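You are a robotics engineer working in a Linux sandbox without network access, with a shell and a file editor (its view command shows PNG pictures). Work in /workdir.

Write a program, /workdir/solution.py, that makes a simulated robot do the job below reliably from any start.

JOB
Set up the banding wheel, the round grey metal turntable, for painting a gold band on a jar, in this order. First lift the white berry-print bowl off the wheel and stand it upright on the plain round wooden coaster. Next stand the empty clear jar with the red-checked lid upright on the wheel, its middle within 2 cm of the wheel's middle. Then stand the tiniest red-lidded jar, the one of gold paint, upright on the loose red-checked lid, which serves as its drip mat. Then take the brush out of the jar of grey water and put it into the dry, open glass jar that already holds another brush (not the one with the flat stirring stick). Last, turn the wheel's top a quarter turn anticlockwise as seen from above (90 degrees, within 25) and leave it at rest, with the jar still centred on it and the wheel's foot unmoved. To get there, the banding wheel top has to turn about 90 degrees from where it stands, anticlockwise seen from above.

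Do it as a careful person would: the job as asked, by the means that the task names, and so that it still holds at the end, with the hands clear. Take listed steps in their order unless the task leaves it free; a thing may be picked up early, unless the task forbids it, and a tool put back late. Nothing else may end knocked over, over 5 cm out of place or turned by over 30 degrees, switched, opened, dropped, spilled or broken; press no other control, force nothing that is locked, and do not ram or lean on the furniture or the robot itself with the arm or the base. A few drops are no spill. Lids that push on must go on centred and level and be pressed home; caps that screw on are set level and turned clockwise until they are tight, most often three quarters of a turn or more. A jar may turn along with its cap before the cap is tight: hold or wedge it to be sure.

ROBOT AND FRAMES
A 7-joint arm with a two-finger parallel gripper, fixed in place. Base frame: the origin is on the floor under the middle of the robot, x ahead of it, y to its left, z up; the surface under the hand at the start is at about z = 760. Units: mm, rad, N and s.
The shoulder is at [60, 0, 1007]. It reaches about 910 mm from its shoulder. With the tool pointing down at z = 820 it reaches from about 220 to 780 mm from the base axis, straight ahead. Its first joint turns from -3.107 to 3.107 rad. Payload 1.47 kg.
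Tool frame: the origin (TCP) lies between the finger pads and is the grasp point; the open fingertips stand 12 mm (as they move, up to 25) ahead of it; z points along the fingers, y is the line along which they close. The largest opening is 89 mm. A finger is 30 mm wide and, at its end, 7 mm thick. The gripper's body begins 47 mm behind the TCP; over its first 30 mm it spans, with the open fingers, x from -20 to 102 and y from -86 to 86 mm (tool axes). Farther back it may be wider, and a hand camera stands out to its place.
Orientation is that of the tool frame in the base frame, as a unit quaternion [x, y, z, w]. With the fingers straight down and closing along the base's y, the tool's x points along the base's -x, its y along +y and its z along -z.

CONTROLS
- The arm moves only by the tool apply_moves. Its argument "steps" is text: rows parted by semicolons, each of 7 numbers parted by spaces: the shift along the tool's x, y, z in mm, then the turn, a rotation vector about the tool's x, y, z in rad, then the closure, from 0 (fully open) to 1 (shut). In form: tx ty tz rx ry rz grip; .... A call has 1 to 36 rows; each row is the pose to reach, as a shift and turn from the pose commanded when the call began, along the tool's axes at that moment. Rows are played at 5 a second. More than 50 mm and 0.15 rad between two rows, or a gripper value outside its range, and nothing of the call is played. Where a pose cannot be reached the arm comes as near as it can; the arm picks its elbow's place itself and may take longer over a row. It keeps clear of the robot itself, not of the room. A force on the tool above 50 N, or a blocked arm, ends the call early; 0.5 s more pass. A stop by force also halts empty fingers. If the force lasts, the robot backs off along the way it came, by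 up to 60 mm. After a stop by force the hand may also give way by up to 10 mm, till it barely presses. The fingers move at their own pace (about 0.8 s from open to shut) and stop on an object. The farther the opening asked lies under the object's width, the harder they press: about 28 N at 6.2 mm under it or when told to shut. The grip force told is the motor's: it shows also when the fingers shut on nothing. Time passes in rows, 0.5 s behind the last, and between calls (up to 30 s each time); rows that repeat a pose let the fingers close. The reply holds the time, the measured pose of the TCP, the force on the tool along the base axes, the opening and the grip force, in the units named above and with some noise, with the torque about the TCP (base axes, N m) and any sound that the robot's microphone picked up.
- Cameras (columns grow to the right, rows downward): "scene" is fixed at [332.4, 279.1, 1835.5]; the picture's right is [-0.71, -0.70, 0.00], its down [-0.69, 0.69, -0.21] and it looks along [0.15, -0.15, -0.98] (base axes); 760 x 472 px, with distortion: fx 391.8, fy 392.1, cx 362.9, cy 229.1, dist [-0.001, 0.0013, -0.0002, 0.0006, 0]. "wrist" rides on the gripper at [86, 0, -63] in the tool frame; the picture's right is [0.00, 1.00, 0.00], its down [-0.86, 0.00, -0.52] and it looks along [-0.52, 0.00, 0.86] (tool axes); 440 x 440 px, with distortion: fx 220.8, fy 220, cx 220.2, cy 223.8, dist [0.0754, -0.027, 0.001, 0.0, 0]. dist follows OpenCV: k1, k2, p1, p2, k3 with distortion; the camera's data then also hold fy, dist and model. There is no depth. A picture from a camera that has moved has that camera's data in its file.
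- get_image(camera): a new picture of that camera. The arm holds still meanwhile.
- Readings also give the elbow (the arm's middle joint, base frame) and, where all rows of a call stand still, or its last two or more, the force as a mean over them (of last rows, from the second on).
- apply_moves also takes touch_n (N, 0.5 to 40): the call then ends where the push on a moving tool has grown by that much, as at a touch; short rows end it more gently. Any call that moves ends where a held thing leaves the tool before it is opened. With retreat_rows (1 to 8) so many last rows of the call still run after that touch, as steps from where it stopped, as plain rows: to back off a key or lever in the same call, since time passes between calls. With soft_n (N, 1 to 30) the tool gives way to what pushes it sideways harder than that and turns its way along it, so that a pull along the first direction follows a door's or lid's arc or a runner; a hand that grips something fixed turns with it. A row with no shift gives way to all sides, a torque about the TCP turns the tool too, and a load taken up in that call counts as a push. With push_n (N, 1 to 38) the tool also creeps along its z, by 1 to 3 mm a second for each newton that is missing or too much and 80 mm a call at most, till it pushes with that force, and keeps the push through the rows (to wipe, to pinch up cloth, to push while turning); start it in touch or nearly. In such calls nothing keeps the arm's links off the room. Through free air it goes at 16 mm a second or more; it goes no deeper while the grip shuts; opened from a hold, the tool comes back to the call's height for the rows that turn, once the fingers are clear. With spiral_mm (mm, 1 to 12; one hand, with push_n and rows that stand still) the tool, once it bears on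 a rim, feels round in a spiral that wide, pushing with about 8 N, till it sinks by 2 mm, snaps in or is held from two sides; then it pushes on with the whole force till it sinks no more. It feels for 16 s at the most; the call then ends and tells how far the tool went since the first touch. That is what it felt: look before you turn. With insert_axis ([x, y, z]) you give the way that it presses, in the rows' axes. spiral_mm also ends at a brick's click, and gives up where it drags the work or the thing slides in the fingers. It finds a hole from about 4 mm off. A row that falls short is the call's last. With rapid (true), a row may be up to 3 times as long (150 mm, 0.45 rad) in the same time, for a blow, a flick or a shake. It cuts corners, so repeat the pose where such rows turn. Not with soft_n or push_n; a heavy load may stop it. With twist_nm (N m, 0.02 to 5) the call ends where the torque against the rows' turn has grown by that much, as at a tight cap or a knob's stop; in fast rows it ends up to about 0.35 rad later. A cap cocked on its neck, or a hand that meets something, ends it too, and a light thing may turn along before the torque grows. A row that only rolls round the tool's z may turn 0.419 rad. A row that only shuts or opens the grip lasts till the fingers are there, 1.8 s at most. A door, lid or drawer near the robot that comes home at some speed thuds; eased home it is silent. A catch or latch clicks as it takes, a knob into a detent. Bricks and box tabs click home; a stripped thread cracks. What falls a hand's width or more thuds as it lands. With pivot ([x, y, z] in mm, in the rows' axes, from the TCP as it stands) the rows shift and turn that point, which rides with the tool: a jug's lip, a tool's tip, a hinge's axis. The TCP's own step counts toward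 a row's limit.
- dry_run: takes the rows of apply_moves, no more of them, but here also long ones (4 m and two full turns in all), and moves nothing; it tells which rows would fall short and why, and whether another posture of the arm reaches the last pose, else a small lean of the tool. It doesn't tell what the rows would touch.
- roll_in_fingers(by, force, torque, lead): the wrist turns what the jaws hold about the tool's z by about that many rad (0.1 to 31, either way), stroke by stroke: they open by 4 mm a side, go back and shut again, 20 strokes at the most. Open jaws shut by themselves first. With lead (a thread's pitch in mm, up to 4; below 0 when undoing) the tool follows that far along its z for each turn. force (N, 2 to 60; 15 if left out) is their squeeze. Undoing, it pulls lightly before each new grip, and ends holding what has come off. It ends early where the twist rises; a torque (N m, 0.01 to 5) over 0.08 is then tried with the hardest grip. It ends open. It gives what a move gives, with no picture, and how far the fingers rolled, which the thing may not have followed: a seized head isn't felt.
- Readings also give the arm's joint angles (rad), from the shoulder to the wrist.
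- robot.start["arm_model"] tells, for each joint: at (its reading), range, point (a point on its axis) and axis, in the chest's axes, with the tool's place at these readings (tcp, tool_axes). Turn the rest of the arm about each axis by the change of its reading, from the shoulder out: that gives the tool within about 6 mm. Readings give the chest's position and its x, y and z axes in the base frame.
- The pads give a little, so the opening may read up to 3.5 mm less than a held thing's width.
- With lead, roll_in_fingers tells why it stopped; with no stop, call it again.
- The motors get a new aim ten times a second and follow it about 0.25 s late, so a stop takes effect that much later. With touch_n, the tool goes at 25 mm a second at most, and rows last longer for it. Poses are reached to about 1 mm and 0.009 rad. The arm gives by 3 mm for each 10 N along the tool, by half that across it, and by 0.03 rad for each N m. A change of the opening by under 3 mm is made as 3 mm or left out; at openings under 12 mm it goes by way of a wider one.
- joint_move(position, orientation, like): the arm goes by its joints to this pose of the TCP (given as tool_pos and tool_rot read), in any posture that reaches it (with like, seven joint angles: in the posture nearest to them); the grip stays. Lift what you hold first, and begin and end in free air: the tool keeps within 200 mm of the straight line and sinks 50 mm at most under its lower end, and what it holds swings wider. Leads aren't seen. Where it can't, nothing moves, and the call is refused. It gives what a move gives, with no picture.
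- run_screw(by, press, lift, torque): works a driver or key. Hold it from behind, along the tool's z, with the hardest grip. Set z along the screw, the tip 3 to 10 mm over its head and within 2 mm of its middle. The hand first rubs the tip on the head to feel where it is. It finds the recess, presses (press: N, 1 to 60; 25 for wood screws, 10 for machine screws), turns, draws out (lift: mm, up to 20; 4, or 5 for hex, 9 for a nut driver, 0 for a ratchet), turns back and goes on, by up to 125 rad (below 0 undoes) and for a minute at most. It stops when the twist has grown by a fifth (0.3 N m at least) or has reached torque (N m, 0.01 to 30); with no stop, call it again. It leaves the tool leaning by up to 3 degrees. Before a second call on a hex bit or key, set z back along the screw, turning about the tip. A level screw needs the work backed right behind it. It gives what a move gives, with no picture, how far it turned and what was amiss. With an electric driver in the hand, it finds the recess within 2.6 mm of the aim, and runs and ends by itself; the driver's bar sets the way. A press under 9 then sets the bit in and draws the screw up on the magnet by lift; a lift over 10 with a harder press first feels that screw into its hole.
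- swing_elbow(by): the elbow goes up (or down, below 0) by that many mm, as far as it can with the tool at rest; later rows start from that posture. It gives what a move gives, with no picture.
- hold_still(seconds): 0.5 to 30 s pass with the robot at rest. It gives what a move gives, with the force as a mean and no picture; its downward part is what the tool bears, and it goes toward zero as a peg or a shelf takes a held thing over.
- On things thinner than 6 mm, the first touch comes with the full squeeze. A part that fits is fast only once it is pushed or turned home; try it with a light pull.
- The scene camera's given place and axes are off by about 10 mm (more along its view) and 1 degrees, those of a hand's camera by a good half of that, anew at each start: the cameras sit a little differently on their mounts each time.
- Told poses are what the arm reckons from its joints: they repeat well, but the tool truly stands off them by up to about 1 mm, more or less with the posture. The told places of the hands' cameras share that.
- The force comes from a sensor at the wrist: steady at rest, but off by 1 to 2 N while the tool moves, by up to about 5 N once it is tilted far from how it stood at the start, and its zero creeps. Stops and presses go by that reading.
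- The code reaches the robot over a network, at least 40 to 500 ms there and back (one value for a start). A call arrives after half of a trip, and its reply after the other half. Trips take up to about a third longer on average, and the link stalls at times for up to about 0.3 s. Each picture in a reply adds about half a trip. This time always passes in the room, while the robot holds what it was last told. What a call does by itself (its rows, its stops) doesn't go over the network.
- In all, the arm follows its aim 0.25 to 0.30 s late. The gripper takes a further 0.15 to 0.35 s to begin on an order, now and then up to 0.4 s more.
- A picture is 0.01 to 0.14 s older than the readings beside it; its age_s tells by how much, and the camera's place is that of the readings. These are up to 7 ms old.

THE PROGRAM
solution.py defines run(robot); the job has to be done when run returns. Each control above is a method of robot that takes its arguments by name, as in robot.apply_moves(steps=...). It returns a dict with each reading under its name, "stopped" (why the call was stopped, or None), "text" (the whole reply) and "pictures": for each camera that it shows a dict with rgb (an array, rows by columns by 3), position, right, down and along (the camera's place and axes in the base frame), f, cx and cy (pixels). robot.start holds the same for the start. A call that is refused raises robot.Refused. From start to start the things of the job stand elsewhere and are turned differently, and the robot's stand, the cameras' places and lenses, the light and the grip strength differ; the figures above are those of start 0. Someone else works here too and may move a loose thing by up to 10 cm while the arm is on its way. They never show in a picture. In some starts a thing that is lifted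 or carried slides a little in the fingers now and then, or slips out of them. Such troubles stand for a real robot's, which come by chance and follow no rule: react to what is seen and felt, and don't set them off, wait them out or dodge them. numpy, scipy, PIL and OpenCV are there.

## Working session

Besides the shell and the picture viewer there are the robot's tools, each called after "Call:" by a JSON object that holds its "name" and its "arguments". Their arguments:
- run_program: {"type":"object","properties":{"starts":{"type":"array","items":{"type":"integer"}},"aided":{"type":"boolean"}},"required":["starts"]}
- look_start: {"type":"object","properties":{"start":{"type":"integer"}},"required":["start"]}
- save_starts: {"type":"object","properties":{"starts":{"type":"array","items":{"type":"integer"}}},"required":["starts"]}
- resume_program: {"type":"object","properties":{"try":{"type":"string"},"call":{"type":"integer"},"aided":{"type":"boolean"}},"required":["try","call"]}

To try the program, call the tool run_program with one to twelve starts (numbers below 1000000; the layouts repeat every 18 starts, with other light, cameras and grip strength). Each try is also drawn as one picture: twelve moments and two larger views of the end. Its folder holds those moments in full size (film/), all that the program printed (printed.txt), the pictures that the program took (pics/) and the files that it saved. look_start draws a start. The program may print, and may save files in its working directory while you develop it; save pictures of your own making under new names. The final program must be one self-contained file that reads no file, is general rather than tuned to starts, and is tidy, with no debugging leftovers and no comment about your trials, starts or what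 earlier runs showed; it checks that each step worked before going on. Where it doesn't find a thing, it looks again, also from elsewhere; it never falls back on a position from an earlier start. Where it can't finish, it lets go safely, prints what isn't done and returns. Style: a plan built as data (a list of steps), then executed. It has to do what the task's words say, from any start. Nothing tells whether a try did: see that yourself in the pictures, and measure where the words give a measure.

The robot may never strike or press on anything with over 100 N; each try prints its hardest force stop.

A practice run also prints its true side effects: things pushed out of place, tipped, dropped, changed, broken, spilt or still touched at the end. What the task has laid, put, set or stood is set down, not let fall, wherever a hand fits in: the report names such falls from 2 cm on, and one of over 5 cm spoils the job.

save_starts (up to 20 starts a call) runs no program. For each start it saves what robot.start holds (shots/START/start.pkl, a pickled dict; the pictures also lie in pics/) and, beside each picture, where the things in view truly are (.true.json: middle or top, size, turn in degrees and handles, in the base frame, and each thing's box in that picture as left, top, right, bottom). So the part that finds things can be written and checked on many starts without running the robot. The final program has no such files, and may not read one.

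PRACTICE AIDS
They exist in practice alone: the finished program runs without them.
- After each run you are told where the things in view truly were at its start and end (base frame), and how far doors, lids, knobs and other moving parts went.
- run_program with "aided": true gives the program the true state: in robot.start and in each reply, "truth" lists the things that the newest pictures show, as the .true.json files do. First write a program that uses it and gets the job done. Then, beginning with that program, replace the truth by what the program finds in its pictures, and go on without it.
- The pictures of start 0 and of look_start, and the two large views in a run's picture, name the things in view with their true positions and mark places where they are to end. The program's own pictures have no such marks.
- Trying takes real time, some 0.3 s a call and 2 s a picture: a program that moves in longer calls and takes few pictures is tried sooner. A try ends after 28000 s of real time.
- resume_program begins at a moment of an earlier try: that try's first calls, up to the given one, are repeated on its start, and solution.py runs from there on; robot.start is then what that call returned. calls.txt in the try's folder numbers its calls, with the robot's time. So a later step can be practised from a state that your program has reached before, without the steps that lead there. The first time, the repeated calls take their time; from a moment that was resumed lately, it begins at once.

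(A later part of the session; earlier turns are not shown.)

```bash
cd /workdir; cat dev/vt.py dev/mont.py; ls runs/007_start1; cat shots/0/pics/*.true.json 2>/dev/null | head -c 5000; ls shots/0 shots/0/*
```

```text
import numpy as np,cv2,pickle,glob
from scipy.spatial.transform import Rotation as Rot
from scipy.optimize import least_squares
np.set_printoptions(precision=2,suppress=True,linewidth=150)
class V:
    def __init__(s,p):
        s.rgb=p['rgb']; s.pos=np.array(p['position'],float); A=np.c_[p['right'],p['down'],p['along']]
        u,_,vt=np.linalg.svd(A); s.A=u@vt; s.p=p
        s.K=np.array([[p['f'],0,p['cx']],[0,p['fy'],p['cy']],[0,0,1.]]); s.dist=np.array(p['dist'],float)
    def proj(s,P):
        P=np.asarray(P,float); c=(P-s.pos)@s.A; x,y=c[...,0]/c[...,2],c[...,1]/c[...,2]; r=x*x+y*y
        k1,k2,p1,p2,k3=s.dist; f=1+r*(k1+r*(k2+r*k3))
        return np.stack([s.K[0,0]*(x*f+2*p1*x*y+p2*(r+2*x*x))+s.K[0,2],s.K[1,1]*(y*f+p1*(r+2*y*y)+2*p2*x*y)+s.K[1,2]],-1)
    def ray(s,uv):
        n=cv2.undistortPoints(np.array(uv,float).reshape(-1,1,2),s.K,s.dist).reshape(-1,2); d=np.c_[n,np.ones(len(n))]@s.A.T
        return d/np.linalg.norm(d,axis=1)[:,None]
    def plane(s,o,ex,ey,nx,ny,res):
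        a,b=np.meshgrid((np.arange(nx)-nx/2)*res,(np.arange(ny)-ny/2)*res)
        uv=s.proj(o+a[...,None]*ex+b[...,None]*ey).astype(np.float32)
        return cv2.remap(s.rgb,uv[...,0],uv[...,1],cv2.INTER_CUBIC)[...,::-1].copy()
def tri(vs,uvs):
    A=np.zeros((3,3)); b=np.zeros(3)
    for v,uv in zip(vs,uvs):
        d=v.ray(uv)[0]; M=np.eye(3)-np.outer(d,d); A+=M; b+=M@v.pos
    return np.linalg.solve(A,b)
def U(a): return np.array([np.cos(a),np.sin(a),0.])
EZ=np.array([0,0,1.]); D=np.radians
import sys,cv2,numpy as np
def mont(files,out,cols=3,sc=1.0):
    ims=[cv2.imread(f) if isinstance(f,str) else f for f in files]
    ims=[cv2.resize(i,None,fx=sc,fy=sc,interpolation=cv2.INTER_CUBIC) for i in ims]
    h=max(i.shape[0] for i in ims); w=max(i.shape[1] for i in ims)
    rows=-(-len(ims)//cols); M=np.zeros((rows*h,cols*w,3),np.uint8)
    for k,i in enumerate(ims): M[k//cols*h:k//cols*h+i.shape[0],k%cols*w:k%cols*w+i.shape[1]]=i
    cv2.imwrite(out,M)
if __name__=='__main__':
    mont(sys.argv[4:],sys.argv[1],int(sys.argv[2]),float(sys.argv[3]))
calls.txt
film
film.png
log.txt
pics
printed.txt
solution.py
v01_wrist_s0.pkl
v02_wrist_s1.pkl
v03_wrist_s2.pkl
v04_wrist_s3.pkl
v05_wrist_s4.pkl
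v06_scene_s.pkl
v07_wrist_bowl.pkl
v08_wrist_pre.pkl
v09_wrist_down.pkl
v10_wrist_close.pkl
v11_wrist_lift.pkl
v12_wrist_over.pkl
v13_scene_over.pkl
v14_wrist_open.pkl
v15_wrist_bowl2.pkl
v16_wrist_wheel.pkl
v17_wrist_jar.pkl
v18_wrist_pre.pkl
v19_wrist_down.pkl
v20_wrist_close.pkl
v21_wrist_lift.pkl
v22_wrist_over.pkl
v23_scene_over.pkl
v24_wrist_open.pkl
v25_wrist_jar2.pkl
v26_wrist_small.pkl
v27_wrist_pre.pkl
v28_wrist_down.pkl
v29_wrist_close.pkl
v30_wrist_lift.pkl
v31_wrist_over.pkl
v32_scene_over.pkl
v33_wrist_open.pkl
v34_wrist_small2.pkl
v35_wrist_b0.pkl
v36_wrist_b1.pkl
v37_wrist_b2.pkl
v38_wrist_b3.pkl
v39_wrist_pre.pkl
v40_wrist_close.pkl
v41_wrist_lift.pkl
v42_wrist_mid.pkl
v43_wrist_over.pkl
v44_wrist_open.pkl
v45_wrist_b4.pkl
v46_wrist_w0.pkl
v47_wrist_w1.pkl
v48_scene_end.pkl
{"time_s": 0.0, "things": [{"name": "finished berry bowl", "centre": [580.0, 420.0, 860.0], "size": [144.0, 140.0, 61.0], "yaw": -90.0, "tilt": 0, "foot_top_z": [829.0, 890.0], "box": [219, 253, 280, 313]}, {"name": "plain coaster", "centre": [363.0, 404.0, 767.0], "size": [95.0, 95.0, 14.0], "yaw": 34.0, "tilt": 0, "foot_top_z": [760.0, 774.0], "box": [305, 322, 342, 359]}, {"name": "empty jar", "centre": [756.0, -149.0, 806.0], "size": [66.0, 66.0, 74.0], "yaw": -90.0, "tilt": 0, "foot_top_z": [769.0, 843.0], "box": [352, 95, 376, 112]}, {"name": "banding wheel", "top": [580.0, 420.0, 830.0], "size": [124.0, 124.0], "yaw": -90.0}, {"name": "small paint jar", "centre": [666.0, -207.0, 791.0], "size": [41.0, 41.0, 45.0], "yaw": -90.0, "tilt": 0, "foot_top_z": [769.0, 814.0], "box": [392, 107, 407, 117]}, {"name": "spare lid", "centre": [296.0, 90.0, 765.0], "size": [76.0, 76.0, 10.0], "yaw": -108.0, "tilt": 0, "foot_top_z": [760.0, 770.0], "box": [410, 258, 439, 286]}, {"name": "25 mm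 flat brush", "centre": [855.0, 29.0, 869.0], "size": [222.0, 25.0, 12.0], "yaw": -53.0, "tilt": 68, "foot_top_z": [764.0, 975.0], "box": [284, 68, 297, 118]}, {"name": "brush jar", "centre": [908.0, -105.0, 805.0], "size": [77.0, 77.0, 90.0], "yaw": -73.0, "tilt": 0, "foot_top_z": [760.0, 850.0], "box": [301, 54, 330, 95]}, {"name": "banding wheel top", "centre": [580.0, 420.0, 823.0], "handles": [[492.0, 420.0, 824.0]], "moves": "turns", "axis": [0.0, 0.0, 1.0], "pivot": [580.0, 420.0, 811.0], "now": 0.0, "shut_open": [0.0, 360.0], "box": [223, 249, 292, 321]}, {"name": "banding wheel", "centre": [580.0, 420.0, 785.0], "size": [140.0, 140.0, 50.0], "yaw": -90.0, "tilt": 0, "foot_top_z": [760.0, 810.0]}, {"name": "flat paper bag", "centre": [715.0, 172.0, 766.0], "size": [218.0, 314.0, 5.0], "yaw": -90.0, "tilt": 0, "foot_top_z": [764.0, 769.0], "box": [250, 143, 340, 209]}, {"name": "flat paper bag", "centre": [718.0, 166.0, 762.0], "size": [206.0, 315.0, 5.0], "yaw": -90.0, "tilt": 0, "foot_top_z": [759.0, 765.0], "box": [250, 141, 340, 195]}]}{"time_s": 0.0, "things": [{"name": "finished berry bowl", "centre": [580.0, 420.0, 860.0], "size": [144.0, 140.0, 61.0], "yaw": -90.0, "tilt": 0, "foot_top_z": [829.0, 890.0], "box": [293, 186, 402, 274]}, {"name": "plain coaster", "centre": [363.0, 404.0, 767.0], "size": [95.0, 95.0, 14.0], "yaw": 34.0, "tilt": 0, "foot_top_z": [760.0, 774.0], "box": [301, 7, 379, 97]}, {"name": "empty jar", "centre": [756.0, -149.0, 806.0], "size": [66.0, 66.0, 74.0], "yaw": -90.0, "tilt": 0, "foot_top_z": [769.0, 843.0], "box": [15, 262, 49, 298]}, {"name": "banding wheel", "top": [580.0, 420.0, 830.0], "size": [124.0, 124.0], "yaw": -90.0}, {"name": "small paint jar", "centre": [666.0, -207.0, 791.0], "size": [41.0, 41.0, 45.0], "yaw": -90.0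, "tilt": 0, "foot_top_z": [769.0, 814.0], "box": [-6, 231, 14, 254]}, {"name": "spare lid", "centre": [296.0, 90.0, 765.0], "size": [76.0, 76.0, 10.0], "yaw": -108.0, "tilt": 0, "foot_top_z": [760.0, 770.0], "box": [66, -2, 130, 31]}, {"name": "25 mm flat brush", "centre": [855.0, 29.0, 869.0], "size": [222.0, 25.0, 12.0], "yaw": -53.0, "tilt": 68, "foot_top_z": [764.0, 975.0], "box": [106, 333, 129, 371]}, {"name": "brush jar", "centre": [908.0, -105.0, 805.0], "size": [77.0, 77.0, 90.0], "yaw": -73.0, "tilt": 0, "foot_top_z": [760.0, 850.0]}, {"name": "banding wheel top", "centre": [580.0, 420.0, 823.0], "handles": [[492.0, 420.0, 824.0]], "moves": "turns", "axis": [0.0, 0.0, 1.0], "pivot": [580.0, 420.0, 811.0], "now": 0.0, "shut_open": [0.0, 360.0], "box": [273, 161, 388, 254]}, {"name": "banding wheel", "centre": [580.0, 420.0, 785.0], "size": [140.0, 140.0, 50.0], "yaw": -90.0, "tilt": 0, "foot_top_z": [760.0, 810.0], "box": [276, 162, 326, 201]}, {"name": "flat paper bag", "centre": [715.0, 172.0, 766.0], "size": [218.0, 314.0, 5.0], "yaw": -90.0, "tilt": 0, "foot_top_z": [764.0, 769.0], "box": [141, 190, 241, 302]}, {"name": "flat paper bag", "centre": [718.0, 166.0, 762.0], "size": [206.0, 315.0, 5.0], "yaw": -90.0, "tilt": 0, "foot_top_z": [759.0, 765.0], "box": [137, 190, 227, 302]}]}shots/0/start.pkl

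shots/0:
pics
start.pkl

shots/0/pics:
000_scene.json
000_scene.png
000_scene.true.json
000_wrist.json
000_wrist.png
000_wrist.true.json
```

Call:
{"name": "run_program", "arguments": {"starts": [10,11,12,13,14,15,16,17], "aided": true}}

```text
start 10: the program ran to its end; ended at 200 s after 135 calls; force stops 0; side effects: none; picture: runs/008_start10/film.png
truly, at the start (base frame, mm): finished berry bowl middle [580.0, 470.0, 860.0], turned -90.0 degrees; plain coaster middle [247.0, 505.0, 767.0], turned 18.0 degrees; empty jar middle [756.0, -99.0, 806.0], turned -90.0 degrees; banding wheel top [580.0, 470.0, 830.0], turned -90.0 degrees; small paint jar middle [666.0, -157.0, 791.0], turned -90.0 degrees; spare lid middle [295.0, 246.0, 765.0], turned 18.0 degrees; 25 mm flat brush middle [855.0, 79.0, 869.0], turned -53.0 degrees; brush jar middle [908.0, -55.0, 805.0], turned -73.0 degrees; banding wheel top middle [580.0, 470.0, 823.0], turned to 0.0 degrees (shut 0.0, open 360.0); berry print dish middle [397.0, -151.0, 781.0], turned -90.0 degrees; crumpled plastic film middle [548.0, -123.0, 777.0], its own corners [[492.0, -8.0, 768.0], [514.0, -229.0, 770.0], [611.0, -242.0, 770.0], [564.0, -52.0, 768.0]], 97% lying open; twist of napkin middle [516.0, -151.0, 770.0], turned -90.0 degrees; woven mat middle [420.0, -161.0, 764.0], turned -94.0 degrees; cotton wad middle [606.0, -48.0, 786.0]; cotton pad middle [613.0, -83.0, 778.0]; small paint jar lid middle [666.0, -157.0, 811.0], turned -90.0 degrees
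truly, at the end (base frame, mm): finished berry bowl middle [248.0, 506.0, 804.0], turned -62.0 degrees; plain coaster middle [247.0, 505.0, 767.0], turned 18.0 degrees; empty jar middle [581.0, 470.0, 866.0], turned 73.0 degrees; small paint jar middle [296.0, 247.0, 793.0], turned -29.0 degrees; spare lid middle [295.0, 246.0, 765.0], turned 18.0 degrees; 25 mm flat brush middle [893.0, -74.0, 876.0], turned -134.0 degrees; brush jar middle [908.0, -55.0, 805.0], turned -73.0 degrees; banding wheel top middle [580.0, 470.0, 823.0], turned to 89.3 degrees (shut 0.0, open 360.0); empty jar lid middle [581.0, 470.0, 900.0], turned 73.0 degrees; banding wheel middle [580.0, 470.0, 785.0], turned -90.0 degrees; flat paper bag middle [715.0, 222.0, 766.0], turned -90.0 degrees; flat paper bag middle [718.0, 216.0, 762.0], turned -90.0 degrees; small paint jar lid middle [296.0, 247.0, 812.0], turned -29.0 degrees
truly, parts that move: banding wheel top turns from 0 (shut) to 360 (open) degrees: 0 at the start, -1.1 to 91.2 on the way, 89.3 at the end

start 11: the program ran to its end; ended at 201 s after 135 calls; force stops 0; side effects: none; picture: runs/008_start11/film.png
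truly, at the start (base frame, mm): finished berry bowl middle [580.0, 420.0, 860.0], turned -90.0 degrees; plain coaster middle [406.0, 287.0, 767.0], turned 4.0 degrees; empty jar middle [756.0, -149.0, 806.0], turned -90.0 degrees; banding wheel top [580.0, 420.0, 830.0], turned -90.0 degrees; small paint jar middle [666.0, -207.0, 791.0], turned -90.0 degrees; spare lid middle [332.0, 123.0, 765.0], turned 71.0 degrees; 25 mm flat brush middle [855.0, 29.0, 869.0], turned -53.0 degrees; brush jar middle [908.0, -105.0, 805.0], turned -73.0 degrees; banding wheel top middle [580.0, 420.0, 823.0], turned to 0.0 degrees (shut 0.0, open 360.0); berry print dish middle [397.0, -201.0, 781.0], turned -90.0 degrees; cotton wad middle [589.0, -76.0, 774.0]; cotton wad middle [606.0, -98.0, 786.0]; woven mat middle [420.0, -211.0, 764.0], turned -94.0 degrees; crumpled plastic film middle [548.0, -173.0, 777.0], its own corners [[492.0, -58.0, 768.0], [514.0, -279.0, 770.0], [611.0, -292.0, 770.0], [564.0, -102.0, 768.0]], 97% lying open; glue jar lid middle [702.0, -73.0, 851.0], turned -90.0 degrees; twist of napkin middle [516.0, -201.0, 770.0], turned -90.0 degrees
truly, at the end (base frame, mm): finished berry bowl middle [407.0, 287.0, 804.0], turned -90.0 degrees; plain coaster middle [406.0, 287.0, 767.0], turned 4.0 degrees; empty jar middle [580.0, 420.0, 866.0], turned 68.0 degrees; spare lid middle [332.0, 123.0, 765.0], turned 71.0 degrees; 25 mm flat brush middle [891.0, -125.0, 875.0], turned -132.0 degrees; brush jar middle [908.0, -106.0, 805.0], turned -73.0 degrees; banding wheel top middle [580.0, 420.0, 823.0], turned to 88.5 degrees (shut 0.0, open 360.0); empty jar lid middle [580.0, 420.0, 900.0], turned 68.0 degrees; flat paper bag middle [715.0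, 172.0, 766.0], turned -90.0 degrees; flat paper bag middle [718.0, 166.0, 762.0], turned -90.0 degrees; small paint jar lid middle [332.0, 123.0, 812.0], turned -47.0 degrees
truly, parts that move: banding wheel top turns from 0 (shut) to 360 (open) degrees: 0 at the start, -0.9 to 89.8 on the way, 88.5 at the end

start 12: the program ran to its end; ended at 202 s after 135 calls; force stops 0; side effects: none; picture: runs/008_start12/film.png
truly, at the start (base frame, mm): finished berry bowl middle [580.0, 420.0, 860.0], turned -90.0 degrees; plain coaster middle [355.0, 559.0, 767.0], turned 100.0 degrees; empty jar middle [756.0, -149.0, 806.0], turned -90.0 degrees; banding wheel top [580.0, 420.0, 830.0], turned -90.0 degrees; small paint jar middle [666.0, -207.0, 791.0], turned -90.0 degrees; spare lid middle [442.0, 184.0, 765.0], turned 146.0 degrees; 25 mm flat brush middle [855.0, 29.0, 869.0], turned -53.0 degrees; brush jar middle [908.0, -105.0, 805.0], turned -73.0 degrees; banding wheel top middle [580.0, 420.0, 823.0], turned to 0.0 degrees (shut 0.0, open 360.0); berry print dish middle [397.0, -201.0, 781.0], turned -90.0 degrees; woven mat middle [420.0, -211.0, 764.0], turned -94.0 degrees; crumpled plastic film middle [548.0, -173.0, 777.0], its own corners [[492.0, -58.0, 768.0], [514.0, -279.0, 770.0], [611.0, -292.0, 770.0], [564.0, -102.0, 768.0]], 97% lying open; twist of napkin middle [516.0, -201.0, 770.0], turned -90.0 degrees; glue jar lid middle [702.0, -73.0, 851.0], turned -90.0 degrees; cotton wad middle [606.0, -98.0, 786.0]; cotton wad middle [589.0, -76.0, 774.0]
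truly, at the end (base frame, mm): finished berry bowl middle [356.0, 559.0, 804.0], turned -67.0 degrees; plain coaster middle [355.0, 559.0, 767.0], turned 100.0 degrees; small paint jar middle [443.0, 184.0, 793.0], turned -45.0 degrees; spare lid middle [442.0, 184.0, 765.0], turned 146.0 degrees; 25 mm flat brush middle [890.0, -123.0, 876.0], turned -135.0 degrees; brush jar middle [908.0, -105.0, 805.0], turned -73.0 degrees; banding wheel top middle [580.0, 420.0, 823.0], turned to 89.9 degrees (shut 0.0, open 360.0); empty jar lid middle [580.0, 421.0, 900.0], turned 70.0 degrees; small paint jar lid middle [443.0, 184.0, 812.0], turned -45.0 degrees; flat paper bag middle [715.0, 172.0, 766.0], turned -90.0 degrees; flat paper bag middle [718.0, 166.0, 762.0], turned -90.0 degrees
truly, parts that move: banding wheel top turns from 0 (shut) to 360 (open) degrees: 0 at the start, -1.4 to 90.4 on the way, 89.9 at the end

start 13: the program ran to its end; ended at 229 s after 135 calls; force stops 0; side effects: none; picture: runs/008_start13/film.png
truly, at the start (base frame, mm): finished berry bowl middle [580.0, 470.0, 860.0], turned -90.0 degrees; plain coaster middle [318.0, 340.0, 767.0], turned -116.0 degrees; empty jar middle [756.0, -99.0, 806.0], turned -90.0 degrees; banding wheel top [580.0, 470.0, 830.0], turned -90.0 degrees; small paint jar middle [666.0, -157.0, 791.0], turned -90.0 degrees; spare lid middle [362.0, 189.0, 765.0], turned -173.0 degrees; 25 mm flat brush middle [855.0, 79.0, 869.0], turned -53.0 degrees; brush jar middle [908.0, -55.0, 805.0], turned -73.0 degrees; banding wheel top middle [580.0, 470.0, 823.0], turned to 0.0 degrees (shut 0.0, open 360.0)
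truly, at the end (base frame, mm): finished berry bowl middle [318.0, 340.0, 804.0], turned -80.0 degrees; plain coaster middle [318.0, 340.0, 767.0], turned -116.0 degrees; empty jar middle [580.0, 470.0, 866.0], turned 70.0 degrees; small paint jar middle [363.0, 189.0, 793.0], turned -43.0 degrees; spare lid middle [362.0, 189.0, 765.0], turned -173.0 degrees; 25 mm flat brush middle [890.0, -73.0, 876.0], turned -135.0 degrees; brush jar middle [907.0, -55.0, 805.0], turned -71.0 degrees; banding wheel top middle [580.0, 470.0, 823.0], turned to 87.3 degrees (shut 0.0, open 360.0); empty jar lid middle [580.0, 470.0, 900.0], turned 70.0 degrees; flat paper bag middle [715.0, 222.0, 766.0], turned -90.0 degrees; flat paper bag middle [718.0, 216.0, 762.0], turned -90.0 degrees; small paint jar lid middle [363.0, 189.0, 812.0], turned -43.0 degrees
truly, parts that move: banding wheel top turns from 0 (shut) to 360 (open) degrees: 0 at the start, -0.8 to 90.1 on the way, 87.3 at the end

start 14: the program ran to its end; ended at 236 s after 135 calls; force stops 0; side effects: none; picture: runs/008_start14/film.png
truly, at the start (base frame, mm): finished berry bowl middle [580.0, 470.0, 860.0], turned -90.0 degrees; plain coaster middle [300.0, 311.0, 767.0], turned 85.0 degrees; empty jar middle [756.0, -99.0, 806.0], turned -90.0 degrees; banding wheel top [580.0, 470.0, 830.0], turned -90.0 degrees; small paint jar middle [666.0, -157.0, 791.0], turned -90.0 degrees; spare lid middle [341.0, 132.0, 765.0], turned -103.0 degrees; 25 mm flat brush middle [855.0, 79.0, 869.0], turned -53.0 degrees; brush jar middle [908.0, -55.0, 805.0], turned -73.0 degrees; banding wheel top middle [580.0, 470.0, 823.0], turned to 0.0 degrees (shut 0.0, open 360.0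)
truly, at the end (base frame, mm): finished berry bowl middle [300.0, 312.0, 804.0], turned -80.0 degrees; plain coaster middle [300.0, 311.0, 767.0], turned 85.0 degrees; empty jar middle [580.0, 469.0, 866.0], turned 72.0 degrees; small paint jar middle [341.0, 132.0, 793.0], turned -50.0 degrees; spare lid middle [341.0, 132.0, 765.0], turned -103.0 degrees; 25 mm flat brush middle [889.0, -72.0, 876.0], turned -135.0 degrees; brush jar middle [907.0, -54.0, 805.0], turned -70.0 degrees; banding wheel top middle [580.0, 470.0, 823.0], turned to 90.9 degrees (shut 0.0, open 360.0); empty jar lid middle [580.0, 469.0, 900.0], turned 72.0 degrees; flat paper bag middle [715.0, 222.0, 766.0], turned -90.0 degrees; flat paper bag middle [718.0, 216.0, 762.0], turned -90.0 degrees; small paint jar lid middle [341.0, 132.0, 812.0], turned -50.0 degrees
truly, parts that move: banding wheel top turns from 0 (shut) to 360 (open) degrees: 0 at the start, -0.1 to 92.4 on the way, 90.9 at the end

start 15: the program ran to its end; ended at 191 s after 135 calls; force stops 0; side effects: none; picture: runs/008_start15/film.png
truly, at the start (base frame, mm): finished berry bowl middle [580.0, 420.0, 860.0], turned -90.0 degrees; plain coaster middle [377.0, 540.0, 767.0], turned 86.0 degrees; empty jar middle [756.0, -149.0, 806.0], turned -90.0 degrees; banding wheel top [580.0, 420.0, 830.0], turned -90.0 degrees; small paint jar middle [666.0, -207.0, 791.0], turned -90.0 degrees; spare lid middle [499.0, 189.0, 765.0], turned -75.0 degrees; 25 mm flat brush middle [855.0, 29.0, 869.0], turned -53.0 degrees; brush jar middle [908.0, -105.0, 805.0], turned -73.0 degrees; banding wheel top middle [580.0, 420.0, 823.0], turned to 0.0 degrees (shut 0.0, open 360.0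)
truly, at the end (base frame, mm): finished berry bowl middle [377.0, 541.0, 804.0], turned -67.0 degrees; plain coaster middle [377.0, 540.0, 767.0], turned 86.0 degrees; small paint jar middle [499.0, 189.0, 793.0], turned -48.0 degrees; spare lid middle [499.0, 189.0, 765.0], turned -75.0 degrees; 25 mm flat brush middle [890.0, -123.0, 876.0], turned -135.0 degrees; brush jar middle [908.0, -105.0, 805.0], turned -72.0 degrees; banding wheel top middle [580.0, 420.0, 823.0], turned to 90.3 degrees (shut 0.0, open 360.0); empty jar lid middle [580.0, 420.0, 900.0], turned 69.0 degrees; small paint jar lid middle [499.0, 189.0, 812.0], turned -48.0 degrees; flat paper bag middle [715.0, 172.0, 766.0], turned -90.0 degrees; flat paper bag middle [718.0, 166.0, 762.0], turned -90.0 degrees
truly, parts that move: banding wheel top turns from 0 (shut) to 360 (open) degrees: 0 at the start, 0 to 92.4 on the way, 90.3 at the end

start 16: the program ran to its end; ended at 239 s after 135 calls; force stops 0; side effects: none; picture: runs/008_start16/film.png
truly, at the start (base frame, mm): finished berry bowl middle [580.0, 420.0, 860.0], turned -90.0 degrees; plain coaster middle [290.0, 482.0, 767.0], turned -6.0 degrees; empty jar middle [756.0, -149.0, 806.0], turned -90.0 degrees; banding wheel top [580.0, 420.0, 830.0], turned -90.0 degrees; small paint jar middle [666.0, -207.0, 791.0], turned -90.0 degrees; spare lid middle [326.0, 157.0, 765.0], turned -94.0 degrees; 25 mm flat brush middle [855.0, 29.0, 869.0], turned -53.0 degrees; brush jar middle [908.0, -105.0, 805.0], turned -73.0 degrees; banding wheel top middle [580.0, 420.0, 823.0], turned to 0.0 degrees (shut 0.0, open 360.0); berry print dish middle [397.0, -201.0, 781.0], turned -90.0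 degrees; crumpled plastic film middle [548.0, -173.0, 777.0], its own corners [[492.0, -58.0, 768.0], [514.0, -279.0, 770.0], [611.0, -292.0, 770.0], [564.0, -102.0, 768.0]], 97% lying open; twist of napkin middle [516.0, -201.0, 770.0], turned -90.0 degrees; woven mat middle [420.0, -211.0, 764.0], turned -94.0 degrees; cotton wad middle [606.0, -98.0, 786.0]; glue jar lid middle [702.0, -73.0, 851.0], turned -90.0 degrees; cotton wad middle [589.0, -76.0, 774.0]
truly, at the end (base frame, mm): finished berry bowl middle [291.0, 483.0, 804.0], turned -67.0 degrees; plain coaster middle [290.0, 482.0, 767.0], turned -6.0 degrees; empty jar middle [580.0, 420.0, 866.0], turned 69.0 degrees; spare lid middle [326.0, 157.0, 765.0], turned -94.0 degrees; 25 mm flat brush middle [890.0, -123.0, 876.0], turned -135.0 degrees; brush jar middle [907.0, -105.0, 805.0], turned -71.0 degrees; banding wheel top middle [580.0, 420.0, 823.0], turned to 90.1 degrees (shut 0.0, open 360.0); empty jar lid middle [580.0, 420.0, 900.0], turned 69.0 degrees; flat paper bag middle [715.0, 172.0, 766.0], turned -90.0 degrees; flat paper bag middle [718.0, 166.0, 762.0], turned -90.0 degrees; small paint jar lid middle [326.0, 157.0, 812.0], turned -41.0 degrees
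truly, parts that move: banding wheel top turns from 0 (shut) to 360 (open) degrees: 0 at the start, -0.4 to 91.6 on the way, 90.1 at the end

start 17: the program ran to its end; ended at 235 s after 135 calls; force stops 0; side effects: none; picture: runs/008_start17/film.png
truly, at the start (base frame, mm): finished berry bowl middle [580.0, 370.0, 860.0], turned -90.0 degrees; plain coaster middle [430.0, 206.0, 767.0], turned 86.0 degrees; empty jar middle [756.0, -199.0, 806.0], turned -90.0 degrees; banding wheel top [580.0, 370.0, 830.0], turned -90.0 degrees; small paint jar middle [666.0, -257.0, 791.0], turned -90.0 degrees; spare lid middle [424.0, 79.0, 765.0], turned 79.0 degrees; 25 mm flat brush middle [855.0, -21.0, 869.0], turned -53.0 degrees; brush jar middle [908.0, -155.0, 805.0], turned -73.0 degrees; banding wheel top middle [580.0, 370.0, 823.0], turned to 0.0 degrees (shut 0.0, open 360.0); cotton wad middle [589.0, -126.0, 774.0]; cotton wad middle [606.0, -148.0, 786.0]; glue jar lid middle [702.0, -123.0, 851.0], turned -90.0 degrees; berry print dish middle [397.0, -251.0, 781.0], turned -90.0 degrees; crumpled plastic film middle [548.0, -223.0, 777.0], its own corners [[492.0, -108.0, 768.0], [514.0, -329.0, 770.0], [611.0, -342.0, 770.0], [564.0, -152.0, 768.0]], 97% lying open; cotton pad middle [613.0, -183.0, 778.0]; woven mat middle [420.0, -261.0, 764.0], turned -94.0 degrees
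truly, at the end (base frame, mm): finished berry bowl middle [430.0, 206.0, 804.0], turned -96.0 degrees; plain coaster middle [430.0, 206.0, 767.0], turned 86.0 degrees; empty jar middle [581.0, 370.0, 866.0], turned 65.0 degrees; small paint jar middle [424.0, 79.0, 793.0], turned -55.0 degrees; spare lid middle [424.0, 79.0, 765.0], turned 79.0 degrees; 25 mm flat brush middle [889.0, -172.0, 876.0], turned -135.0 degrees; brush jar middle [906.0, -154.0, 805.0], turned -68.0 degrees; banding wheel top middle [580.0, 370.0, 823.0], turned to 90.7 degrees (shut 0.0, open 360.0); empty jar lid middle [581.0, 370.0, 900.0], turned 65.0 degrees; small paint jar lid middle [424.0, 79.0, 812.0], turned -55.0 degrees; flat paper bag middle [715.0, 122.0, 766.0], turned -90.0 degrees; flat paper bag middle [718.0, 116.0, 762.0], turned -90.0 degrees
truly, parts that move: banding wheel top turns from 0 (shut) to 360 (open) degrees: 0 at the start, 0 to 92.2 on the way, 90.7 at the end
```

```bash
cd /workdir; grep -h '!!' runs/008_start*/log.txt | grep -v -e 'moved 25 mm' -e 'moved 20 mm' | cut -c1-200 | head -50; for s in 10 11 12 13 14 15 16 17; do echo == $s; grep -E 'close|lift |over |touch|l3|mid|floor' runs/008_start$s/log.txt | awk '{print}' | sed -e 's/tcp \[[^]]*\]//' | cut -c1-120; done | head -170
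```

```text
!! short  [577.8 388.3 958.1] [577.4 387.8 954.7] [-0.152, 0.602, 0.885, 1.613, -0.14, 0.848, -0.866] None
!! short  [572.8 337.4 957.9] [572.3 337.6 954.7] [-0.332, 0.501, 0.955, 1.772, -0.061, 0.798, -0.927] None
!! short  [567.8 288.8 959.1] [567.  288.3 955.9] [-0.496, 0.391, 1.012, 1.901, 0.035, 0.771, -0.995] None
== 10
   close t=29.0  rel [  0.59 -59.07  44.09] tilt 0 z [829.0, 890.0] w 6.1 F [-0.3, -0.3, 0.2] 
   lift t=31.8  rel [  0.24 -58.96  44.7 ] tilt 0 z [858.0, 920.0] w 6.1 F [0.1, -0.1, -1.7] 
   over t=36.8  rel [ -0.08 -59.41  44.1 ] tilt 1 z [857.0, 920.0] w 6.1 F [0.0, 0.0, -1.7] 
   touch t=41.6  rel [  0.45 -59.43  44.67] tilt 0 z [774.0, 835.0] w 6.1 F [-0.2, 0.0, -1.3] stopped in row 7: the forc
   close t=66.4  rel [-5.37  0.42 16.98] tilt 0 z [769.0, 843.0] w 65.6 F [-0.1, 0.1, 0.1] 
   lift t=69.9  rel [-5.72  0.58 17.21] tilt 0 z [874.0, 949.0] w 65.6 F [0.2, 0.0, -1.3] 
   over t=76.3  rel [-6.    0.12 17.55] tilt 0 z [874.0, 949.0] w 65.6 F [-0.2, 0.2, -1.7] 
   touch t=80.7  rel [-5.86  0.21 17.37] tilt 0 z [829.0, 904.0] w 65.6 F [0.1, 0.1, 0.0] stopped in row 8: the force on
   close t=98.6  rel [-1.95  0.29 12.05] tilt 0 z [769.0, 814.0] w 42.8 F [-0.1, -0.1, 0.2] 
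   lift t=101.9  rel [-1.68  0.77 11.78] tilt 1 z [829.0, 874.0] w 42.8 F [0.0, -0.1, -0.8] 
   over t=108.3  rel [-1.73 -0.19 11.17] tilt 0 z [828.0, 874.0] w 42.8 F [0.3, -0.1, -0.9] 
   touch t=112.7  rel [-1.38 -0.39 11.23] tilt 0 z [770.0, 816.0] w 42.8 F [0.1, 0.0, 0.3] stopped in row 7: the force o
   close t=141.2  rel [-58.27  -0.11  38.74] tilt 68 z [764.0, 976.0] w 10.9 F [-0.2, 2.4, 2.8] 
   l3 t=147.2  rel [-59.01  -0.16  38.94] tilt 90 z [905.0, 1128.0] w 10.9 F [-0.2, 0.0, -0.3] 
   mid t=149.9  rel [-58.29  -0.3   39.72] tilt 91 z [905.0, 1129.0] w 10.9 F [0.0, -0.1, -0.4] 
   over t=152.2  rel [-58.76  -0.2   38.78] tilt 91 z [877.0, 1100.0] w 10.9 F [0.0, -0.3, 0.0] 
   floor t=168.4  rel [-58.51   0.07  38.58] tilt 85 z [764.0, 987.0] w 10.9 F [0.0, 0.0, 0.5] stopped in row 5: the for
== 11
   close t=27.0  rel [ -0.17 -58.7   43.25] tilt 0 z [829.0, 890.0] w 6.5 F [0.2, 0.4, -0.2] 
   lift t=30.0  rel [  0.64 -58.3   43.83] tilt 0 z [859.0, 921.0] w 6.5 F [0.5, -0.1, -2.0] 
   over t=34.2  rel [ -0.08 -58.26  43.31] tilt 0 z [860.0, 922.0] w 6.5 F [0.5, -0.1, -1.9] 
   touch t=39.3  rel [  0.6  -58.39  42.88] tilt 0 z [774.0, 836.0] w 6.5 F [0.3, -0.1, -1.5] stopped in row 8: the forc
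   close t=65.5  rel [-5.03  0.56 18.63] tilt 0 z [769.0, 843.0] w 65.5 F [0.3, 0.0, -0.3] 
   lift t=69.4  rel [-5.07  0.82 19.03] tilt 0 z [873.0, 947.0] w 65.5 F [0.3, -0.2, -2.1] 
   over t=76.0  rel [-5.64  0.66 18.88] tilt 0 z [873.0, 947.0] w 65.5 F [0.6, 0.2, -1.8] 
   touch t=80.4  rel [-5.24  0.11 19.3 ] tilt 0 z [829.0, 904.0] w 65.5 F [0.2, 0.4, 0.1] stopped in row 7: the force on
   close t=98.9  rel [-2.14  0.29 11.71] tilt 1 z [769.0, 814.0] w 42.8 F [-0.1, 0.0, -0.3] 
   lift t=102.2  rel [-2.29  0.57 12.69] tilt 0 z [829.0, 874.0] w 42.8 F [0.4, 0.0, -1.1] 
   over t=108.0  rel [-2.18  0.46 11.5 ] tilt 0 z [829.0, 874.0] w 42.8 F [0.4, 0.1, -0.9] 
   touch t=112.6  rel [-2.43 -0.03 11.55] tilt 0 z [770.0, 815.0] w 42.8 F [-0.2, -0.1, 0.1] stopped in row 7: the force
   close t=140.4  rel [-58.66  -0.57  38.78] tilt 68 z [764.0, 976.0] w 11.2 F [-0.3, 1.9, 2.6] 
   l3 t=146.9  rel [-58.34   0.19  38.88] tilt 90 z [905.0, 1128.0] w 11.2 F [0.9, 0.3, -0.4] 
   mid t=149.8  rel [-58.49   0.17  38.78] tilt 91 z [904.0, 1128.0] w 11.2 F [0.2, 0.2, -0.6] 
   over t=152.2  rel [-58.22   0.15  38.42] tilt 91 z [878.0, 1101.0] w 11.2 F [-0.3, 0.6, -1.1] 
   floor t=168.6  rel [-58.01   0.49  39.02] tilt 85 z [764.0, 987.0] w 11.2 F [0.6, 0.5, 0.4] stopped in row 5: the for
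== 12
   close t=29.4  rel [ -0.15 -59.05  44.22] tilt 0 z [829.0, 890.0] w 6.3 F [-0.3, 0.4, 0.5] 
   lift t=32.2  rel [  0.02 -58.45  44.26] tilt 0 z [859.0, 921.0] w 6.3 F [0.0, 0.2, -1.9] 
   over t=36.5  rel [ -0.1  -58.65  44.35] tilt 1 z [858.0, 921.0] w 6.3 F [0.1, 0.1, -1.9] 
   touch t=41.5  rel [  0.08 -58.74  44.17] tilt 0 z [774.0, 835.0] w 6.3 F [-0.1, 0.4, -1.6] stopped in row 7: the forc
   close t=68.3  rel [-4.84  0.17 17.96] tilt 0 z [769.0, 843.0] w 65.5 F [-0.5, 0.4, 2.4] 
   lift t=72.0  rel [-5.13  0.44 17.88] tilt 0 z [874.0, 948.0] w 65.5 F [0.3, 0.5, -1.0] 
   over t=78.6  rel [-5.68 -0.21 18.25] tilt 0 z [871.0, 946.0] w 65.5 F [0.1, 0.1, -1.6] 
   touch t=83.0  rel [-5.13  0.06 18.4 ] tilt 0 z [829.0, 903.0] w 65.5 F [0.0, 0.3, 0.0] stopped in row 8: the force on
   close t=101.5  rel [-2.19  0.23 12.1 ] tilt 0 z [769.0, 814.0] w 42.8 F [-0.1, 0.2, -0.3] 
   lift t=104.8  rel [-1.45  0.1  11.93] tilt 0 z [828.0, 874.0] w 42.8 F [0.0, 0.4, -0.9] 
   over t=110.6  rel [-2.2   0.18 11.69] tilt 0 z [829.0, 875.0] w 42.8 F [0.3, 0.2, -0.8] 
   touch t=115.0  rel [-1.54  0.47 11.71] tilt 0 z [770.0, 815.0] w 42.8 F [0.1, 0.1, 0.1] stopped in row 7: the force o
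   close t=142.7  rel [-57.84  -0.54  39.03] tilt 68 z [764.0, 976.0] w 11.1 F [-0.3, 1.1, 1.0] 
   l3 t=148.9  rel [-57.26  -0.52  38.68] tilt 90 z [906.0, 1129.0] w 11.1 F [0.1, -0.1, -0.5] 
   mid t=151.7  rel [-57.14  -0.06  39.2 ] tilt 92 z [906.0, 1130.0] w 11.1 F [0.0, 0.3, -0.3] 
   over t=154.1  rel [-57.75  -0.27  38.76] tilt 91 z [877.0, 1101.0] w 11.1 F [-0.3, 0.1, -0.4] 
   floor t=170.1  rel [-57.29  -0.93  38.94] tilt 85 z [764.0, 987.0] w 11.1 F [0.0, 0.2, 0.7] stopped in row 5: the for
== 13
   close t=31.0  rel [ -0.39 -58.62  44.52] tilt 0 z [829.0, 890.0] w 6.1 F [-0.2, 0.4, 0.1] 
   lift t=34.5  rel [  0.49 -58.9   44.67] tilt 0 z [857.0, 919.0] w 6.1 F [-0.1, 0.3, -1.7] 
   over t=39.9  rel [ -0.69 -58.44  45.03] tilt 0 z [857.0, 919.0] w 6.1 F [0.0, 0.2, -1.8] 
   touch t=45.9  rel [  0.03 -58.51  45.44] tilt 0 z [774.0, 835.0] w 6.1 F [-0.1, 0.4, -1.2] stopped in row 8: the forc
   close t=75.0  rel [-4.26  0.18 17.91] tilt 0 z [769.0, 843.0] w 65.6 F [-0.4, 0.3, 0.3] 
   lift t=79.3  rel [-4.76 -0.01 17.77] tilt 0 z [873.0, 947.0] w 65.6 F [-0.4, 0.4, -1.2] 
   over t=86.9  rel [-4.55  0.02 17.83] tilt 0 z [873.0, 947.0] w 65.6 F [0.0, 0.2, -1.1] 
   touch t=92.4  rel [-4.56  0.08 18.25] tilt 0 z [829.0, 903.0] w 65.6 F [-0.2, 0.1, 0.0] stopped in row 8: the force o
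   close t=113.5  rel [-1.88  0.08 11.85] tilt 0 z [769.0, 814.0] w 42.9 F [-0.2, 0.3, 0.2] 
   lift t=117.5  rel [-1.67 -0.16 11.58] tilt 1 z [829.0, 875.0] w 42.9 F [-0.3, 0.3, -0.8] 
   over t=124.1  rel [-1.32 -0.33 11.14] tilt 0 z [829.0, 874.0] w 42.9 F [-0.2, 0.1, -0.5] 
   touch t=129.6  rel [-1.42  0.6  11.43] tilt 0 z [770.0, 816.0] w 42.9 F [-0.2, 0.2, 0.5] stopped in row 7: the force 
   close t=161.3  rel [-58.06  -0.17  37.77] tilt 69 z [764.0, 976.0] w 11.2 F [-1.5, 2.2, 1.0] 
   l3 t=168.4  rel [-57.48  -0.68  38.  ] tilt 90 z [906.0, 1129.0] w 11.2 F [-1.2, 1.2, 0.3] 
   mid t=172.0  rel [-57.77   0.07  37.84] tilt 92 z [907.0, 1131.0] w 11.2 F [-1.1, 1.1, 0.3] 
   over t=174.9  rel [-57.73  -0.54  38.2 ] tilt 91 z [877.0, 1100.0] w 11.2 F [-1.6, 1.6, 0.0] 
   floor t=193.1  rel [-57.38  -0.28  38.3 ] tilt 85 z [764.0, 987.0] w 11.2 F [-1.0, 1.8, 1.0] stopped in row 6: the fo
== 14
   close t=31.5  rel [ -0.69 -59.33  44.65] tilt 0 z [829.0, 890.0] w 6.0 F [0.5, -0.9, 0.0] 
   lift t=35.2  rel [ -0.86 -59.36  45.02] tilt 0 z [858.0, 919.0] w 6.0 F [0.8, -0.5, -2.3] 
   over t=41.0  rel [ -0.15 -58.36  45.41] tilt 1 z [857.0, 919.0] w 6.0 F [0.6, -0.3, -2.1] 
   touch t=47.1  rel [ -0.49 -58.85  45.6 ] tilt 0 z [774.0, 835.0] w 6.0 F [0.5, -0.7, -2.0] stopped in row 7: the forc
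   close t=77.8  rel [-4.85 -0.51 17.43] tilt 0 z [769.0, 843.0] w 65.5 F [-0.2, 0.1, -0.4] 
   lift t=82.3  rel [-5.05 -0.83 17.29] tilt 1 z [874.0, 948.0] w 65.5 F [0.0, 0.3, -1.9] 
   over t=90.0  rel [-4.91 -0.43 17.22] tilt 0 z [875.0, 949.0] w 65.5 F [0.4, -0.4, -1.7] 
   touch t=95.5  rel [-5.1  -0.79 16.75] tilt 1 z [829.0, 904.0] w 65.5 F [0.7, -0.8, 0.2] stopped in row 8: the force o
   close t=117.3  rel [-2.26 -0.34 10.98] tilt 0 z [769.0, 814.0] w 42.8 F [-0.2, 0.2, -0.3] 
   lift t=121.5  rel [-2.82 -0.43 11.69] tilt 1 z [828.0, 874.0] w 42.8 F [0.3, -0.2, -1.1] 
   over t=128.2  rel [-2.22 -0.23 11.69] tilt 1 z [829.0, 874.0] w 42.8 F [0.6, -0.2, -1.1] 
   touch t=133.9  rel [-2.55  0.18 11.12] tilt 1 z [770.0, 816.0] w 42.8 F [0.1, -0.2, 0.1] stopped in row 7: the force 
   close t=168.6  rel [-58.23  -0.6   38.53] tilt 69 z [764.0, 977.0] w 11.2 F [0.8, -0.2, -0.7] 
   l3 t=175.7  rel [-58.55  -0.77  38.19] tilt 90 z [906.0, 1129.0] w 11.2 F [0.8, -0.4, -2.4] 
   mid t=179.5  rel [-58.1   -1.56  38.08] tilt 92 z [905.0, 1130.0] w 11.2 F [0.3, 0.6, -2.2] 
   over t=182.3  rel [-58.5   -0.86  38.42] tilt 91 z [877.0, 1101.0] w 11.2 F [-1.0, 1.5, -2.5] 
   floor t=200.9  rel [-58.82  -0.84  37.84] tilt 85 z [764.0, 987.0] w 11.2 F [0.0, 1.5, -1.0] stopped in row 5: the fo
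== 15
   close t=25.9  rel [  0.28 -58.58  43.89] tilt 0 z [829.0, 890.0] w 6.5 F [0.1, -0.5, -0.2] 
   lift t=28.7  rel [ -0.41 -58.17  44.13] tilt 0 z [858.0, 920.0] w 6.5 F [-0.5, -0.1, -2.3] 
   over t=32.7  rel [  0.03 -58.24  48.7 ] tilt 1 z [852.0, 916.0] w 6.1 F [-0.5, 0.1, -2.0] 
   touch t=37.3  rel [ -0.17 -58.    47.93] tilt 0 z [774.0, 836.0] w 6.1 F [-0.2, -0.2, -2.1] stopped in row 6: the for
   close t=61.7  rel [-5.4  -0.54 17.5 ] tilt 0 z [769.0, 843.0] w 65.5 F [-0.4, 0.1, 1.8] 
   lift t=65.3  rel [-5.31  0.08 17.63] tilt 0 z [874.0, 948.0] w 65.5 F [-0.4, 0.0, -1.9] 
   over t=71.8  rel [-4.79 -1.01 17.66] tilt 0 z [874.0, 948.0] w 65.5 F [-0.4, 0.1, -1.8] 
   touch t=76.1  rel [-5.16 -0.98 18.18] tilt 0 z [829.0, 904.0] w 65.5 F [-0.5, -0.2, -0.3] stopped in row 8: the force
   close t=94.0  rel [-0.93 -0.22 10.6 ] tilt 0 z [769.0, 814.0] w 42.8 F [0.0, -0.1, -0.3] 
   lift t=97.1  rel [-0.92 -0.86 10.81] tilt 0 z [829.0, 874.0] w 42.8 F [-0.2, -0.1, -1.4] 
   over t=102.7  rel [-1.48 -0.21 11.21] tilt 0 z [830.0, 875.0] w 42.8 F [0.0, -0.2, -1.2] 
   touch t=107.1  rel [-1.17 -0.12 10.76] tilt 0 z [770.0, 815.0] w 42.8 F [-0.2, -0.2, 0.2] stopped in row 7: the force
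   close t=133.3  rel [-58.58  -1.55  39.83] tilt 68 z [764.0, 976.0] w 11.2 F [-0.9, 0.6, 0.0] 
   l3 t=139.4  rel [-58.93  -1.07  39.61] tilt 90 z [905.0, 1128.0] w 11.2 F [-0.6, -0.2, -1.0] 
   mid t=142.1  rel [-59.45  -0.73  39.27] tilt 91 z [904.0, 1128.0] w 11.2 F [-0.5, -0.3, -0.9] 
   over t=144.3  rel [-58.72  -0.8   38.88] tilt 91 z [877.0, 1100.0] w 11.2 F [-0.4, -0.3, -1.2] 
   floor t=160.1  rel [-58.67  -0.61  38.99] tilt 85 z [764.0, 987.0] w 11.2 F [-0.1, 0.4, -0.1] stopped in row 5: the f
== 16
   close t=35.0  rel [ -0.   -58.94  43.96] tilt 0 z [829.0, 890.0] w 6.5 F [-0.7, 0.5, 0.0] 
   lift t=38.7  rel [ -0.21 -58.2   46.8 ] tilt 1 z [856.0, 919.0] w 6.5 F [-1.1, -0.4, -1.6] 
   over t=44.5  rel [  0.11 -58.71  46.23] tilt 1 z [856.0, 918.0] w 6.5 F [-0.6, -0.1, -1.8] 
   touch t=50.6  rel [ -0.05 -57.96  48.45] tilt 0 z [774.0, 835.0] w 6.1 F [-0.4, 0.2, -0.9] stopped in row 7: the forc
   close t=79.9  rel [-4.96 -0.32 17.82] tilt 0 z [769.0, 843.0] w 65.6 F [-0.5, 0.4, 0.2] 
   lift t=84.6  rel [-5.13 -0.24 17.67] tilt 0 z [873.0, 947.0] w 65.6 F [-0.2, 0.3, -1.2] 
   over t=92.3  rel [-4.59  0.29 17.61] tilt 0 z [872.0, 947.0] w 65.6 F [-1.0, 0.0, -1.2] 
   touch t=98.0  rel [-5.56 -0.16 18.07] tilt 0 z [829.0, 904.0] w 65.6 F [-1.0, 0.2, -0.2] stopped in row 8: the force 
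   close t=119.8  rel [-1.21  0.24 12.88] tilt 0 z [769.0, 814.0] w 42.8 F [-0.7, 0.4, 2.1] 
   lift t=124.0  rel [-1.23 -0.02 11.87] tilt 1 z [828.0, 873.0] w 42.8 F [-0.3, -0.1, -0.8] 
   over t=131.3  rel [-1.83  0.24 12.58] tilt 0 z [828.0, 873.0] w 42.8 F [-0.8, -0.2, -0.5] 
   touch t=137.1  rel [-1.48 -0.06 12.03] tilt 0 z [770.0, 815.0] w 42.8 F [-0.7, -0.3, 0.6] stopped in row 7: the force
   close t=169.8  rel [-57.96  -0.38  38.42] tilt 68 z [764.0, 976.0] w 11.2 F [-3.4, 1.1, 1.4] 
   l3 t=177.2  rel [-60.36   0.09  40.17] tilt 90 z [903.0, 1126.0] w 11.2 F [-2.4, -0.2, -0.4] 
   mid t=181.1  rel [-59.29  -0.59  39.99] tilt 91 z [904.0, 1128.0] w 11.2 F [-1.0, 1.1, -0.4] 
   over t=184.1  rel [-60.22  -0.75  40.16] tilt 91 z [876.0, 1099.0] w 11.2 F [-1.0, 1.2, -0.3] 
   floor t=202.6  rel [-59.82  -0.1   39.5 ] tilt 85 z [764.0, 987.0] w 11.2 F [-0.1, 1.4, 0.2] stopped in row 5: the fo
== 17
   close t=31.7  rel [  0.23 -58.7   43.84] tilt 0 z [829.0, 890.0] w 6.1 F [0.4, -0.1, 0.1] 
   lift t=35.3  rel [  0.3  -58.67  43.98] tilt 1 z [857.0, 920.0] w 6.1 F [0.2, 0.0, -1.7] 
   over t=40.5  rel [ -0.12 -58.54  43.12] tilt 0 z [859.0, 921.0] w 6.1 F [0.2, 0.1, -1.7] 
   touch t=46.7  rel [ -0.22 -58.66  43.68] tilt 0 z [774.0, 835.0] w 6.1 F [0.2, 0.1, -1.6] stopped in row 8: the force
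   close t=76.9  rel [-5.32  0.52 16.69] tilt 0 z [769.0, 843.0] w 65.5 F [0.2, -0.3, 0.0] 
   lift t=81.5  rel [-4.98  0.38 16.78] tilt 0 z [874.0, 948.0] w 65.5 F [0.1, -0.2, -1.5] 
   over t=88.9  rel [-4.69  0.51 17.06] tilt 0 z [874.0, 948.0] w 65.5 F [0.0, -0.1, -1.4] 
   touch t=94.4  rel [-5.18  0.05 17.25] tilt 0 z [829.0, 903.0] w 65.5 F [0.6, 0.0, 0.0] stopped in row 8: the force on
   close t=115.9  rel [-1.96 -0.04 10.52] tilt 0 z [769.0, 814.0] w 42.9 F [-0.1, -0.1, -0.2] 
   lift t=120.1  rel [-1.91  0.78 11.24] tilt 0 z [828.0, 874.0] w 42.9 F [0.3, 0.0, -0.9] 
   over t=126.4  rel [-1.34 -0.13 11.14] tilt 1 z [828.0, 874.0] w 42.9 F [0.2, -0.1, -0.9] 
   touch t=131.9  rel [-1.83 -0.14 10.64] tilt 0 z [770.0, 815.0] w 42.9 F [0.2, -0.2, 0.4] stopped in row 7: the force 
   close t=164.6  rel [-58.12   0.95  38.07] tilt 68 z [764.0, 977.0] w 11.3 F [0.0, 2.4, 1.6] 
   l3 t=172.5  rel [-57.77   0.44  37.57] tilt 90 z [906.0, 1129.0] w 11.3 F [0.1, 0.8, -0.3] 
   mid t=176.3  rel [-57.29  -0.2   37.05] tilt 92 z [906.0, 1131.0] w 11.3 F [0.2, 0.2, -0.4] 
   over t=179.4  rel [-57.33  -0.21  36.95] tilt 91 z [879.0, 1102.0] w 11.3 F [0.1, 0.2, -0.6] 
   floor t=198.6  rel [-57.53  -0.35  36.28] tilt 85 z [764.0, 987.0] w 11.3 F [0.1, 0.1, 0.3] stopped in row 6: the for
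```

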